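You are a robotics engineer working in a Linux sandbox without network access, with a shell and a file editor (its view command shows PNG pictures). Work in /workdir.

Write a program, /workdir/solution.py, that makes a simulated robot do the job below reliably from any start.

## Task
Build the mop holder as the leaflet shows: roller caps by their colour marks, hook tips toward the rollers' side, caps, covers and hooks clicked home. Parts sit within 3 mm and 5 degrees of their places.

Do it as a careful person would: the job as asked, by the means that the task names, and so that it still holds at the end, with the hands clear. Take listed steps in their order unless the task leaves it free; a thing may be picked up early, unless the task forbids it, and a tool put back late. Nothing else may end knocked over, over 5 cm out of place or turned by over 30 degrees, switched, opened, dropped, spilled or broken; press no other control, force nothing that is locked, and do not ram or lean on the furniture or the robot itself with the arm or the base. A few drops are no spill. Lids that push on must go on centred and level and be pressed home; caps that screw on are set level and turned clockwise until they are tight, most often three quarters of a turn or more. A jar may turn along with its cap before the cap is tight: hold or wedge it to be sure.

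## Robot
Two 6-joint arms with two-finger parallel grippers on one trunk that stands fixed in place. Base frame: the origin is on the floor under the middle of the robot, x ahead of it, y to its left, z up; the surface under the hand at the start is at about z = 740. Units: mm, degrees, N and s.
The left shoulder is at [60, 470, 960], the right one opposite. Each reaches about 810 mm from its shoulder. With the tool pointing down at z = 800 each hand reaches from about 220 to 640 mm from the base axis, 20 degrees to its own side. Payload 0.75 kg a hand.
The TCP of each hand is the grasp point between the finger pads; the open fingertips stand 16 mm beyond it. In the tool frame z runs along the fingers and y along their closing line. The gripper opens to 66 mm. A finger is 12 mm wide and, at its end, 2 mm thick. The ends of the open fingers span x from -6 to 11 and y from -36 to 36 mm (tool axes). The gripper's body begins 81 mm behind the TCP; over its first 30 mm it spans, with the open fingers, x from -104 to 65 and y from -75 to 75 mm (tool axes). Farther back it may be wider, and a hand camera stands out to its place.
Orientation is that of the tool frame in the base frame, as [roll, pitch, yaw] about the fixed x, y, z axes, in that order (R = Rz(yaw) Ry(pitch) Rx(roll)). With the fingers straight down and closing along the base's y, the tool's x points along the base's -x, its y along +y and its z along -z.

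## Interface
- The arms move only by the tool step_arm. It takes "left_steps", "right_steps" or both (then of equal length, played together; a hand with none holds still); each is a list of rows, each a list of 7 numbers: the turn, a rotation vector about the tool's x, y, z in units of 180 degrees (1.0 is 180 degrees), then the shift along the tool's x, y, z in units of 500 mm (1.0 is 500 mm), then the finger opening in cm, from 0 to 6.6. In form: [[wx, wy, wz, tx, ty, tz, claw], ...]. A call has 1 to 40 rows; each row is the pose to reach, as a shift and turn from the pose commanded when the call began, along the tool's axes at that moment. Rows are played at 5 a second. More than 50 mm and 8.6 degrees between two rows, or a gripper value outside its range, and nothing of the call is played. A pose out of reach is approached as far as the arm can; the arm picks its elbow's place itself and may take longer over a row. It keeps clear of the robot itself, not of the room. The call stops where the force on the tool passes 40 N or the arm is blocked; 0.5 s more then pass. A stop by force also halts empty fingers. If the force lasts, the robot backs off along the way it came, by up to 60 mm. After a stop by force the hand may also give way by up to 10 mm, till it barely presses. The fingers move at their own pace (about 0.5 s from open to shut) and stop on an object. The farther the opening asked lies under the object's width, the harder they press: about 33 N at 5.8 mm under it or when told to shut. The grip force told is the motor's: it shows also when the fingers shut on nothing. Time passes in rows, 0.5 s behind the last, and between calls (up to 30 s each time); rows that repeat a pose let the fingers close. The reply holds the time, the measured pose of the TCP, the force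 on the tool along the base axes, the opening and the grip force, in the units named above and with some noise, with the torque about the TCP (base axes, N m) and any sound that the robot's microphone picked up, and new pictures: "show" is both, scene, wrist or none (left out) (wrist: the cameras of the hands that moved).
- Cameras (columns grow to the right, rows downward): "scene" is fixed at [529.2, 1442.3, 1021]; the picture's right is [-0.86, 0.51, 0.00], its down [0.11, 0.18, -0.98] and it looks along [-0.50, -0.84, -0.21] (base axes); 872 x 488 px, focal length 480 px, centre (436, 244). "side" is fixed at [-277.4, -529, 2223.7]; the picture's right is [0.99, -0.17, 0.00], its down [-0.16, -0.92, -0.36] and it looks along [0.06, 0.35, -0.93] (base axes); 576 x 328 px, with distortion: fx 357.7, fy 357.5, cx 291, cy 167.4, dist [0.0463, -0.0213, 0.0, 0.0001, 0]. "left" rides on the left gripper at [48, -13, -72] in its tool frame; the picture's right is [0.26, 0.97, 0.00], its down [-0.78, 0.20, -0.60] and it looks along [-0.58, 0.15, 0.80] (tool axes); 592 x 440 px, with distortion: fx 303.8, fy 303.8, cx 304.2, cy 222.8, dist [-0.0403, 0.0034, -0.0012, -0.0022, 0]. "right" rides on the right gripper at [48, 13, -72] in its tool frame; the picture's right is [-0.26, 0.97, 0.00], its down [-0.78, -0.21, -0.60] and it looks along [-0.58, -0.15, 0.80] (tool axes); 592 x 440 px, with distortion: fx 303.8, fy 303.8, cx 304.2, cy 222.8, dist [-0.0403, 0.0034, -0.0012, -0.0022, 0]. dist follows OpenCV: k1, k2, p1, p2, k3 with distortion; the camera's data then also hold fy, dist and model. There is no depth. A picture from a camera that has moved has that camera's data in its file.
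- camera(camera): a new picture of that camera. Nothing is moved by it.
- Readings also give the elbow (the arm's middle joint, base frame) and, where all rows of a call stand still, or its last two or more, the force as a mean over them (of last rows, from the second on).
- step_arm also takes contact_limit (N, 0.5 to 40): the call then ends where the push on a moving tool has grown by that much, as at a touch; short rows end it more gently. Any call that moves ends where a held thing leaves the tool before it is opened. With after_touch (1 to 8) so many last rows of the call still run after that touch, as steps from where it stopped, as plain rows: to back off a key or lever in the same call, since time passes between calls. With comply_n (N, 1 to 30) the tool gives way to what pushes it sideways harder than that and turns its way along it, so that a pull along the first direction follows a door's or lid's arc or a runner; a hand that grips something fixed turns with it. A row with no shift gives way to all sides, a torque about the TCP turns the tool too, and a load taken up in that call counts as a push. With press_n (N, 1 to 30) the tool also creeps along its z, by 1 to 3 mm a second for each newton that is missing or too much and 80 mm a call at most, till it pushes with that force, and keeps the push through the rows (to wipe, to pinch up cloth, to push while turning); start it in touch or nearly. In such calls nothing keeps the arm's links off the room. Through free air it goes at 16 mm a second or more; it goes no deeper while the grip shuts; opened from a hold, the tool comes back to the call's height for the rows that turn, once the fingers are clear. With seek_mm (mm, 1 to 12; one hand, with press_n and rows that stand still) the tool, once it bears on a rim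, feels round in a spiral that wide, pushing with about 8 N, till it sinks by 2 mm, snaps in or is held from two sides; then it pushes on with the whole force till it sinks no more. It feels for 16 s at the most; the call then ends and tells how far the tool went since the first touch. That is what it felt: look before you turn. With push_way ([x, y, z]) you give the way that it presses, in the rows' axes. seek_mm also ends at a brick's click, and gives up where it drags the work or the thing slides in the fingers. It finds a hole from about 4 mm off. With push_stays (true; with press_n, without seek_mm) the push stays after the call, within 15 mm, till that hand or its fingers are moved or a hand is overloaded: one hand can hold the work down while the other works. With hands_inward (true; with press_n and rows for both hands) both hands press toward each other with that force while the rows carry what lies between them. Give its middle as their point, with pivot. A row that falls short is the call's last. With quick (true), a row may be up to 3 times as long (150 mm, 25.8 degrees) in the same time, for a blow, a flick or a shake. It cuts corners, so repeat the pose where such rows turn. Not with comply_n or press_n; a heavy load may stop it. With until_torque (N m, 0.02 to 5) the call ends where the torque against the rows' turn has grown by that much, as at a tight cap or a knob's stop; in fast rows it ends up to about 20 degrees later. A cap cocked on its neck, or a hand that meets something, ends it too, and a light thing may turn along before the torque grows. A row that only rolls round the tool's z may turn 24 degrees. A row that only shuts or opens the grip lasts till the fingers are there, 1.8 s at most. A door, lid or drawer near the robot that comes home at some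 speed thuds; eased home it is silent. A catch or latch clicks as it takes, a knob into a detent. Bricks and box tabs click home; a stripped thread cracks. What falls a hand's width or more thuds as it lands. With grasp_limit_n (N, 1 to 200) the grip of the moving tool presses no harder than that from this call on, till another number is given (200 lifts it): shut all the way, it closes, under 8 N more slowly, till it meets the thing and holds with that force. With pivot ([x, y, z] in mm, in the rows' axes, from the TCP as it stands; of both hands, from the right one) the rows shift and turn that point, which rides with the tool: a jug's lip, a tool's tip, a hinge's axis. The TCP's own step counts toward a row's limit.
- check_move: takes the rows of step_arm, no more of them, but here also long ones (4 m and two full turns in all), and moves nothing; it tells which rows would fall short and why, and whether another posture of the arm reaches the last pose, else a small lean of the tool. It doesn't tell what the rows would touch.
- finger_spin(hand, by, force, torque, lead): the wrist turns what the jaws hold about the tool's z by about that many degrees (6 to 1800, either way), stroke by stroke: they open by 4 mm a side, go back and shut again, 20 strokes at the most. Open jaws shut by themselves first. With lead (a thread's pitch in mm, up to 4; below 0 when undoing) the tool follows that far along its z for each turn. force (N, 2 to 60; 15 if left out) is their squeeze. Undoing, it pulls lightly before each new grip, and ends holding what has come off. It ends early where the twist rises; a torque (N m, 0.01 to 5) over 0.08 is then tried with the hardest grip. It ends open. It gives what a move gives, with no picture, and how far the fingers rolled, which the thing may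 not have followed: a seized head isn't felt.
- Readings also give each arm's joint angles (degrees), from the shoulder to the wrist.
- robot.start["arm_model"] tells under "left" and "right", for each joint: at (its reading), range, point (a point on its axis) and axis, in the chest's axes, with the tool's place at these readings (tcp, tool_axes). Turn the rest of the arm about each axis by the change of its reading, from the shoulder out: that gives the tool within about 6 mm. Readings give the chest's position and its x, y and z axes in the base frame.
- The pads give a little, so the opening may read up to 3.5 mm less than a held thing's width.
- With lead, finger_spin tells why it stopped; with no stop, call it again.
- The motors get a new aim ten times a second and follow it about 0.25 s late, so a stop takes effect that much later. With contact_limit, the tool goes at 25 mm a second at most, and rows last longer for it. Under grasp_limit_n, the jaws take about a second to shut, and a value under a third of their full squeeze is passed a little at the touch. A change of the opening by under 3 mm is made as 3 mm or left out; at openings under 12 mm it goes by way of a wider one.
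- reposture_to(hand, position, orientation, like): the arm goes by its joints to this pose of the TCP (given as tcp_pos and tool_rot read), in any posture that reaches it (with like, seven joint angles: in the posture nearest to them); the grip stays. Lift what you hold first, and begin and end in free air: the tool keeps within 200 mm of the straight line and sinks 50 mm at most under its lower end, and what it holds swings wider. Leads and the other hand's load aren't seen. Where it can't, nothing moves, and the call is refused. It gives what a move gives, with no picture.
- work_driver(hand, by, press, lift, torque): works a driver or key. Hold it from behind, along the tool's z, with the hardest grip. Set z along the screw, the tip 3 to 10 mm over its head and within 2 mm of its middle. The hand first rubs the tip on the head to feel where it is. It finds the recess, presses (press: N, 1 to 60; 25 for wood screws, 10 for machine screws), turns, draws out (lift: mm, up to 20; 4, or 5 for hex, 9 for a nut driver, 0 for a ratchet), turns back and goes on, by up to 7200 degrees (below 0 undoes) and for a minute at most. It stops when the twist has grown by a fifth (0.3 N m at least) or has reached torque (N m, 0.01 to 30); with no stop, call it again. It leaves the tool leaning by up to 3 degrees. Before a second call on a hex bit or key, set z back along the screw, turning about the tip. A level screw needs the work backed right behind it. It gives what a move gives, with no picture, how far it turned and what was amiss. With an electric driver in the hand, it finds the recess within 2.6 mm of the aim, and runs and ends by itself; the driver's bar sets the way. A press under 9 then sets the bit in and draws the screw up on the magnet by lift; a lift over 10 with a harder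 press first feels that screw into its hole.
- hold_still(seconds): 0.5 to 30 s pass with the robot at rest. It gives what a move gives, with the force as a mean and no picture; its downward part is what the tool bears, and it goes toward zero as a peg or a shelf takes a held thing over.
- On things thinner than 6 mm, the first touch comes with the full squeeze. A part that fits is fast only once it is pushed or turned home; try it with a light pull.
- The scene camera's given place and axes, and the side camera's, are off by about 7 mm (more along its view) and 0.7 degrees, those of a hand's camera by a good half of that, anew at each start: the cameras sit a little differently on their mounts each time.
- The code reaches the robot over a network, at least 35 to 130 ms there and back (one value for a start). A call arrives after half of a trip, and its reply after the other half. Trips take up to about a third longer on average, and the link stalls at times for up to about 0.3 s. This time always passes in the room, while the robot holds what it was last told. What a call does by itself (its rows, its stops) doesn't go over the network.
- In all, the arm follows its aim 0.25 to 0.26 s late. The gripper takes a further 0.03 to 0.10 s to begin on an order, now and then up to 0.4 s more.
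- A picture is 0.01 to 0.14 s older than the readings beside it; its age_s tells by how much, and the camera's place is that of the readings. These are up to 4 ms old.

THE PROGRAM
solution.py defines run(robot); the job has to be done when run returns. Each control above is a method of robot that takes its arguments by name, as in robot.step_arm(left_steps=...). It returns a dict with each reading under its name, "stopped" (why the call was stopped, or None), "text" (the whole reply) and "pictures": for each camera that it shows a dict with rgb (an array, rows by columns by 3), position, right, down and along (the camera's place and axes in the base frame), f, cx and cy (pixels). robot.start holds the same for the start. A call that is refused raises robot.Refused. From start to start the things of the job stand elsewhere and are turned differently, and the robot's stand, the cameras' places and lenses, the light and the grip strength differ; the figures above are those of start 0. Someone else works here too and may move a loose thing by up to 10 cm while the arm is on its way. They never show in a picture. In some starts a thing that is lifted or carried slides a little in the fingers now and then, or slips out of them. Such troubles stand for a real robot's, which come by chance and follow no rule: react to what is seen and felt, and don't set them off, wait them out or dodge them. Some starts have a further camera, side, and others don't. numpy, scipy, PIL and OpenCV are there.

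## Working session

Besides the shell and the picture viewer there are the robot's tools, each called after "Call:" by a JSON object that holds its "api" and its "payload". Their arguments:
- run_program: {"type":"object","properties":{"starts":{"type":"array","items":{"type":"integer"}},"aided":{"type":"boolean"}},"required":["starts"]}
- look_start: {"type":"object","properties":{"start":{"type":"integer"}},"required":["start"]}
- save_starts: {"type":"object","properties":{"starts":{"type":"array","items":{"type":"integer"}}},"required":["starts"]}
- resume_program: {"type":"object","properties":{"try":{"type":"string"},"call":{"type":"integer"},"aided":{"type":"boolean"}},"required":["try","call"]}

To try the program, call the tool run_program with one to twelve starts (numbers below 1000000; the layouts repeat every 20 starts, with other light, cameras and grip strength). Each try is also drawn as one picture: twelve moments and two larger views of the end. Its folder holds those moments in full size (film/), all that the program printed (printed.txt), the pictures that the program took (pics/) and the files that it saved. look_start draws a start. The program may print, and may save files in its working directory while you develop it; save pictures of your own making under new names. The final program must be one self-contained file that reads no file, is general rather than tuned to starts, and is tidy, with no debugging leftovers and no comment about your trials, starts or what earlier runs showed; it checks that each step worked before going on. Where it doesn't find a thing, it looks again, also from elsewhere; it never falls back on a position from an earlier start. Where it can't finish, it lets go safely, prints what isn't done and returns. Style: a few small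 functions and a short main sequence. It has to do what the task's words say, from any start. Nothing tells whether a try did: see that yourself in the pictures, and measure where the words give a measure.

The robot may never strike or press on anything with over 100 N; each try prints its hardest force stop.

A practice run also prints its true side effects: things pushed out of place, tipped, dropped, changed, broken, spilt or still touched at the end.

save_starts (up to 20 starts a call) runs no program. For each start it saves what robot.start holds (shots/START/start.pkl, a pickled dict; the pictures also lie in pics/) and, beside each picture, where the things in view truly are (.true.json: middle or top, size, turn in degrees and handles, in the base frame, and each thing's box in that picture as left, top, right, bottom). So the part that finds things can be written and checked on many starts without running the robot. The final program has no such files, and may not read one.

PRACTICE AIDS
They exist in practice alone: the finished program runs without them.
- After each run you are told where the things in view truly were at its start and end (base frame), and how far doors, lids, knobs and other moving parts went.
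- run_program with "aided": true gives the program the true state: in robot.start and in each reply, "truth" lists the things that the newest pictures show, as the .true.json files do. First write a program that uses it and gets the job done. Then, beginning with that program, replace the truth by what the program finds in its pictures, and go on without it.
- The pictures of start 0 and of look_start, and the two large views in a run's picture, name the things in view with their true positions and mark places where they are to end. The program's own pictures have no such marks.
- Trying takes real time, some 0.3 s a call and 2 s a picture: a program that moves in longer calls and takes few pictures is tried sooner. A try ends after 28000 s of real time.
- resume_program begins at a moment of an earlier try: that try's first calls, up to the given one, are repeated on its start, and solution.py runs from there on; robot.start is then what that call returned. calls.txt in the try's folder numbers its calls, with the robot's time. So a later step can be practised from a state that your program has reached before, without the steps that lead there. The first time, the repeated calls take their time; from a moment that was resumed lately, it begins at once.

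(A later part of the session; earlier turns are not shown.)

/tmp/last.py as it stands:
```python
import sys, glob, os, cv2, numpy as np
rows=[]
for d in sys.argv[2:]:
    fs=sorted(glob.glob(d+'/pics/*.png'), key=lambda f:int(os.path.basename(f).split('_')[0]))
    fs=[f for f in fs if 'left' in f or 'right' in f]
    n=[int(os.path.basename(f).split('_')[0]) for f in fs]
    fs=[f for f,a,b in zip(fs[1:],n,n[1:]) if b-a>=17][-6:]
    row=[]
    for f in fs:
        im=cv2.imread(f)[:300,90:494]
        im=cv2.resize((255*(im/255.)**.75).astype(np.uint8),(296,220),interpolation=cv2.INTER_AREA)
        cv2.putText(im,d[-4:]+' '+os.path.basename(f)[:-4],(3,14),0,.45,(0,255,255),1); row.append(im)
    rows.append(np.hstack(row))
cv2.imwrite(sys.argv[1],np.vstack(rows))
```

```bash
cd /workdir && wc -c runs/060_*/printed.txt | tail -13; python3 /tmp/last.py v/a.png runs/060_start2504 runs/060_start2507 runs/060_start2509 runs/060_start2510 runs/060_start2511 runs/060_start2512; python3 /tmp/last.py v/b.png runs/060_start2517 runs/060_start2518 runs/060_start2519 runs/060_start2523 runs/060_start2534 runs/060_start2541
python3 - <<'E'
import glob,os,cv2,numpy as np
ims=[]
for d in sorted(glob.glob('runs/060_start*')):
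    fs=sorted([f for f in glob.glob(d+'/pics/*.png') if 'left' in f or 'right' in f],key=lambda f:int(os.path.basename(f).split('_')[0]))
    im=(255*(cv2.imread(fs[-1])[:330]/255.)**.75).astype(np.uint8)
    cv2.putText(im,d[-4:]+' '+os.path.basename(fs[-1])[:-4],(3,16),0,.55,(0,255,255),2); ims.append(im)
cv2.imwrite('v/c.png',np.vstack([np.hstack(ims[k:k+3]) for k in range(0,12,3)]))
E
```

```text
0 runs/060_start2504/printed.txt
0 runs/060_start2507/printed.txt
0 runs/060_start2509/printed.txt
0 runs/060_start2510/printed.txt
0 runs/060_start2511/printed.txt
0 runs/060_start2512/printed.txt
0 runs/060_start2517/printed.txt
0 runs/060_start2518/printed.txt
0 runs/060_start2519/printed.txt
0 runs/060_start2523/printed.txt
0 runs/060_start2534/printed.txt
0 runs/060_start2541/printed.txt
0 total
```

View /workdir/v/c.png

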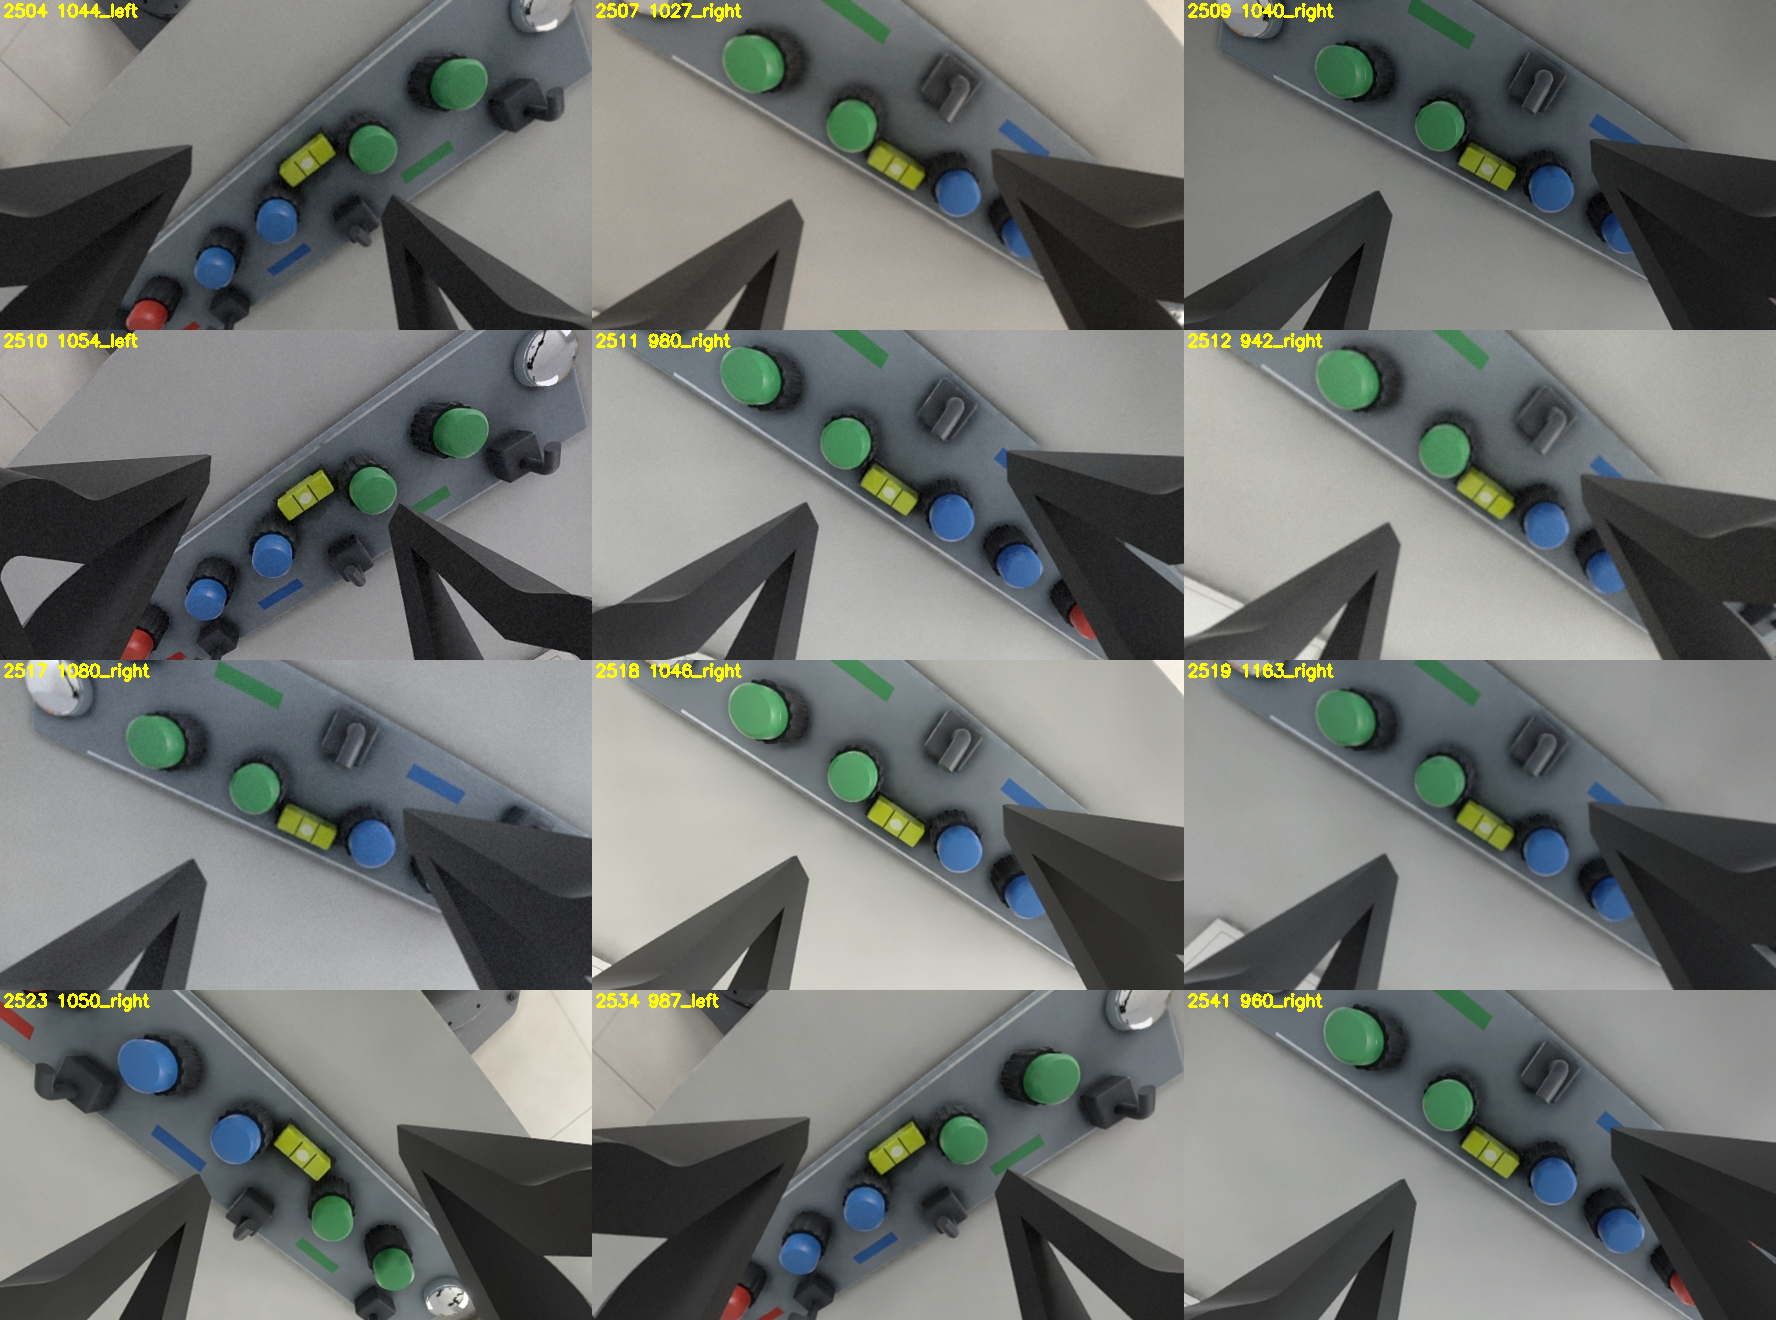

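View /workdir/v/a.png

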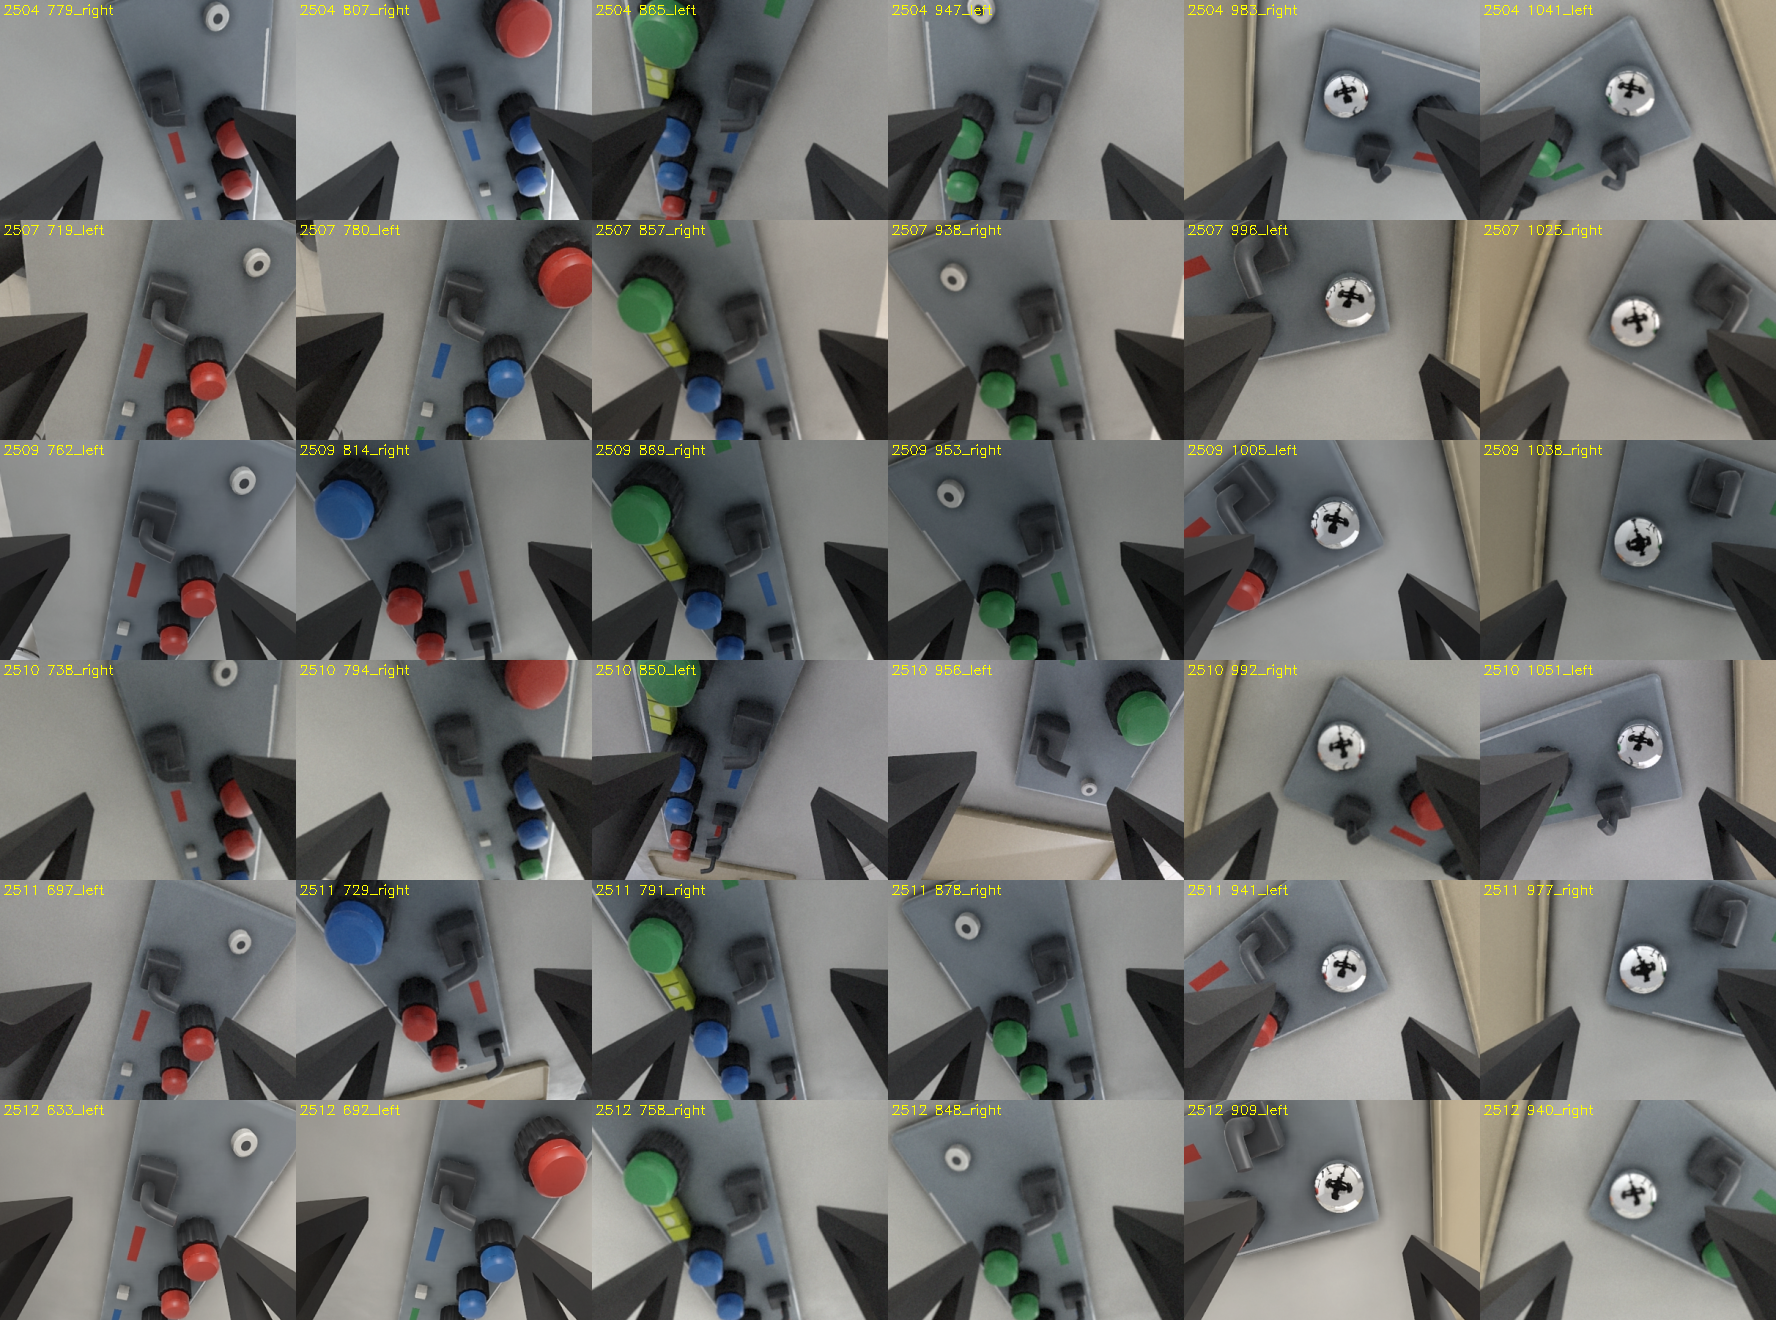

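View /workdir/v/b.png

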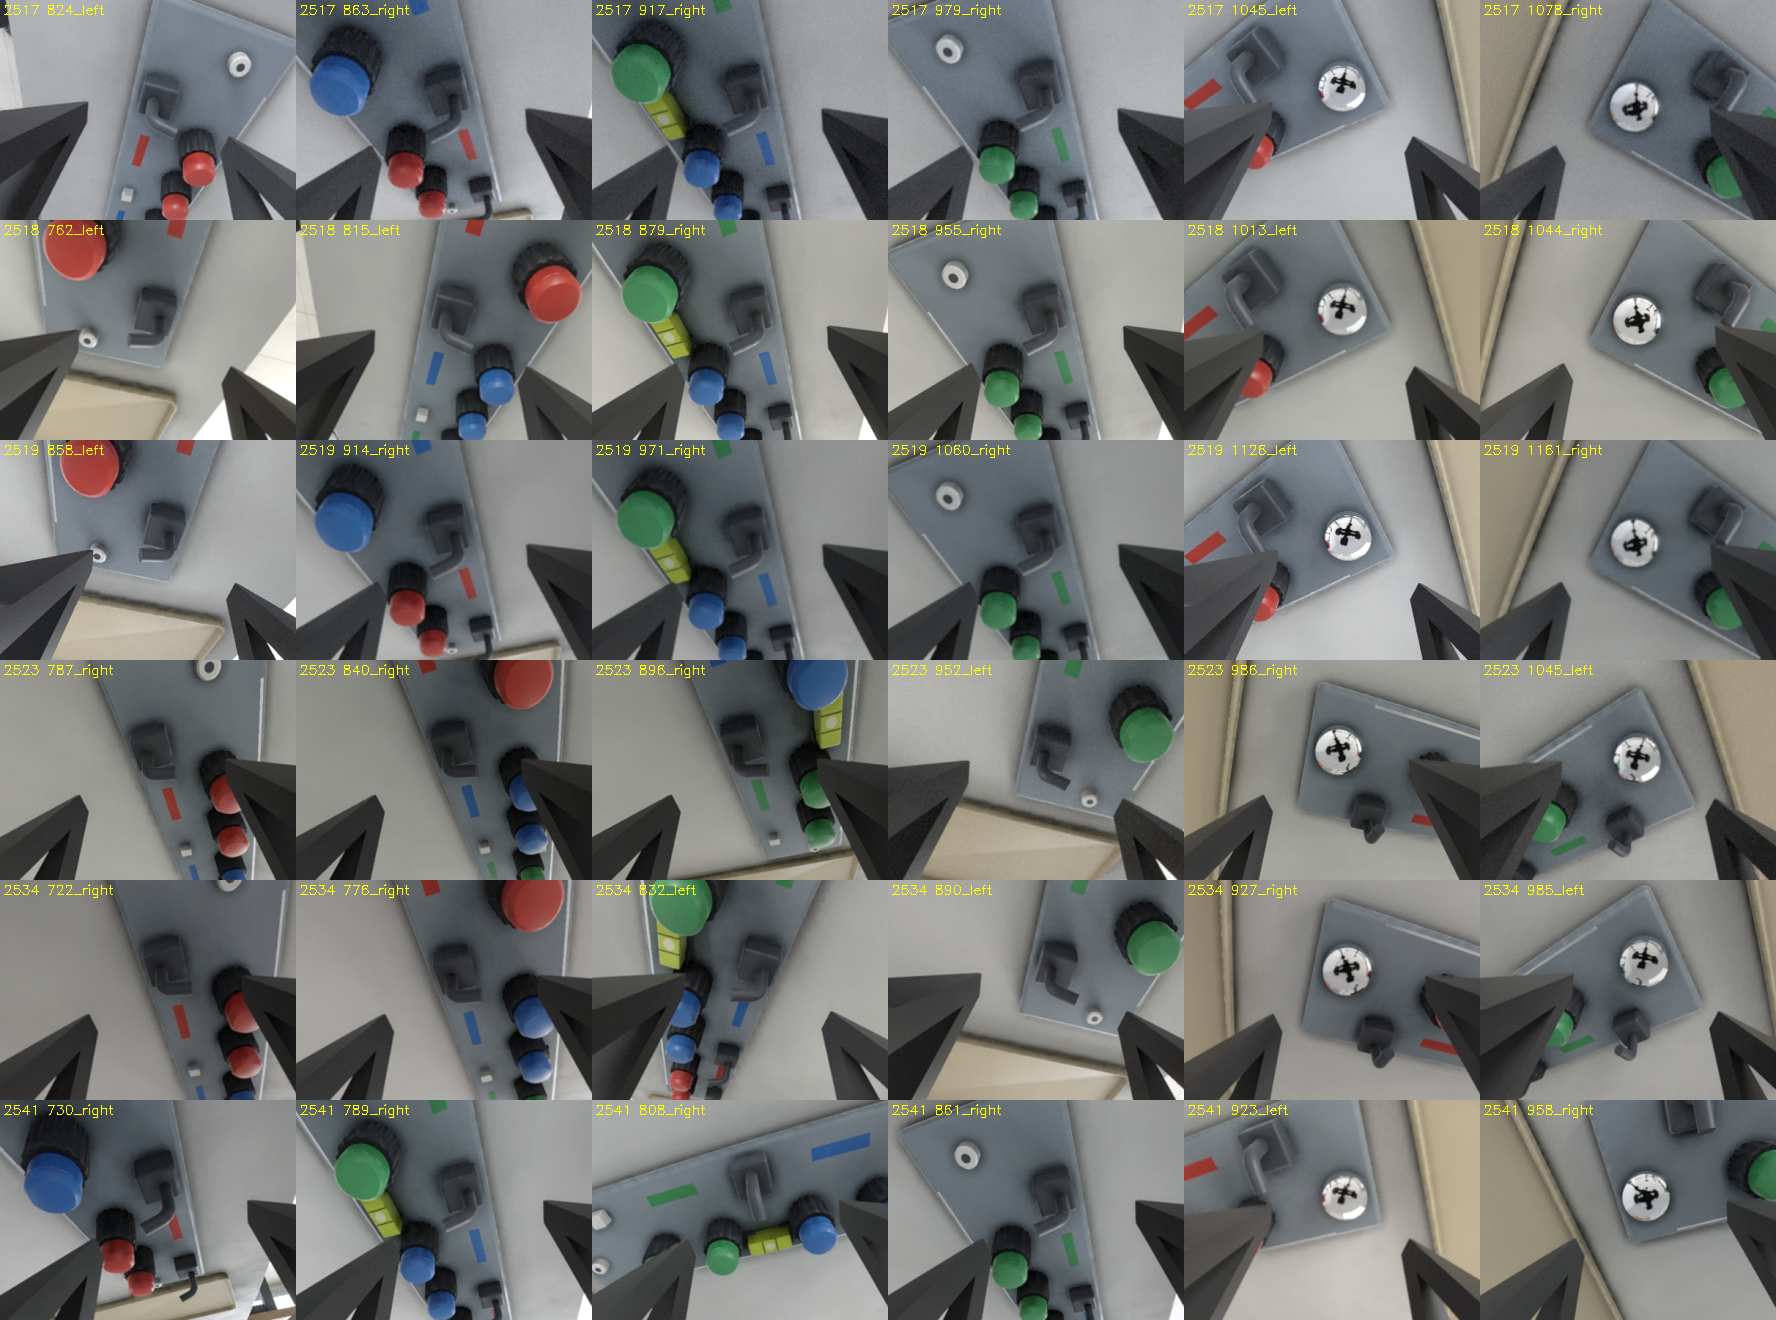

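```bash
cd /workdir && cmp solution.py runs/060_start2541/solution.py && cmp solution.py runs/059_start2400/solution.py && cmp solution.py bak/solution_final_059.py && echo same; grep -n "open(\|pickle\|truth\|sys\.\|import " solution.py; grep -n "print(" solution.py; python3 - <<'E'
import glob,os
# picture numbers per run: searches and retries show as extra pictures
for d in sorted(glob.glob('/workdir/runs/059_*')+glob.glob('/workdir/runs/060_*')):
    print(d[-4:], len([f for f in glob.glob(d+'/pics/*.png') if 'left' in f or 'right' in f]), end='; ')
E
```

```text
same
7:from contextlib import suppress
8:from functools import lru_cache
9:from itertools import combinations, cycle, product
11:import cv2
12:import numpy as np
13:from numpy.linalg import inv, norm
14:from scipy.spatial.transform import Rotation
1487:        print('Not done: a %s did not click home' % seat.kind)
1559:        print('Not done, as %s: %s' % (reason, ', '.join(seat.kind for seat in bench.empty)))
2208 110; 2400 115; 2401 109; 2402 120; 2403 124; 2405 132; 2406 111; 2408 114; 2413 115; 2414 119; 2415 126; 2416 113; 2504 117; 2507 117; 2509 123; 2510 136; 2511 109; 2512 106; 2517 118; 2518 124; 2519 123; 2523 116; 2534 110; 2541 112; 
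```

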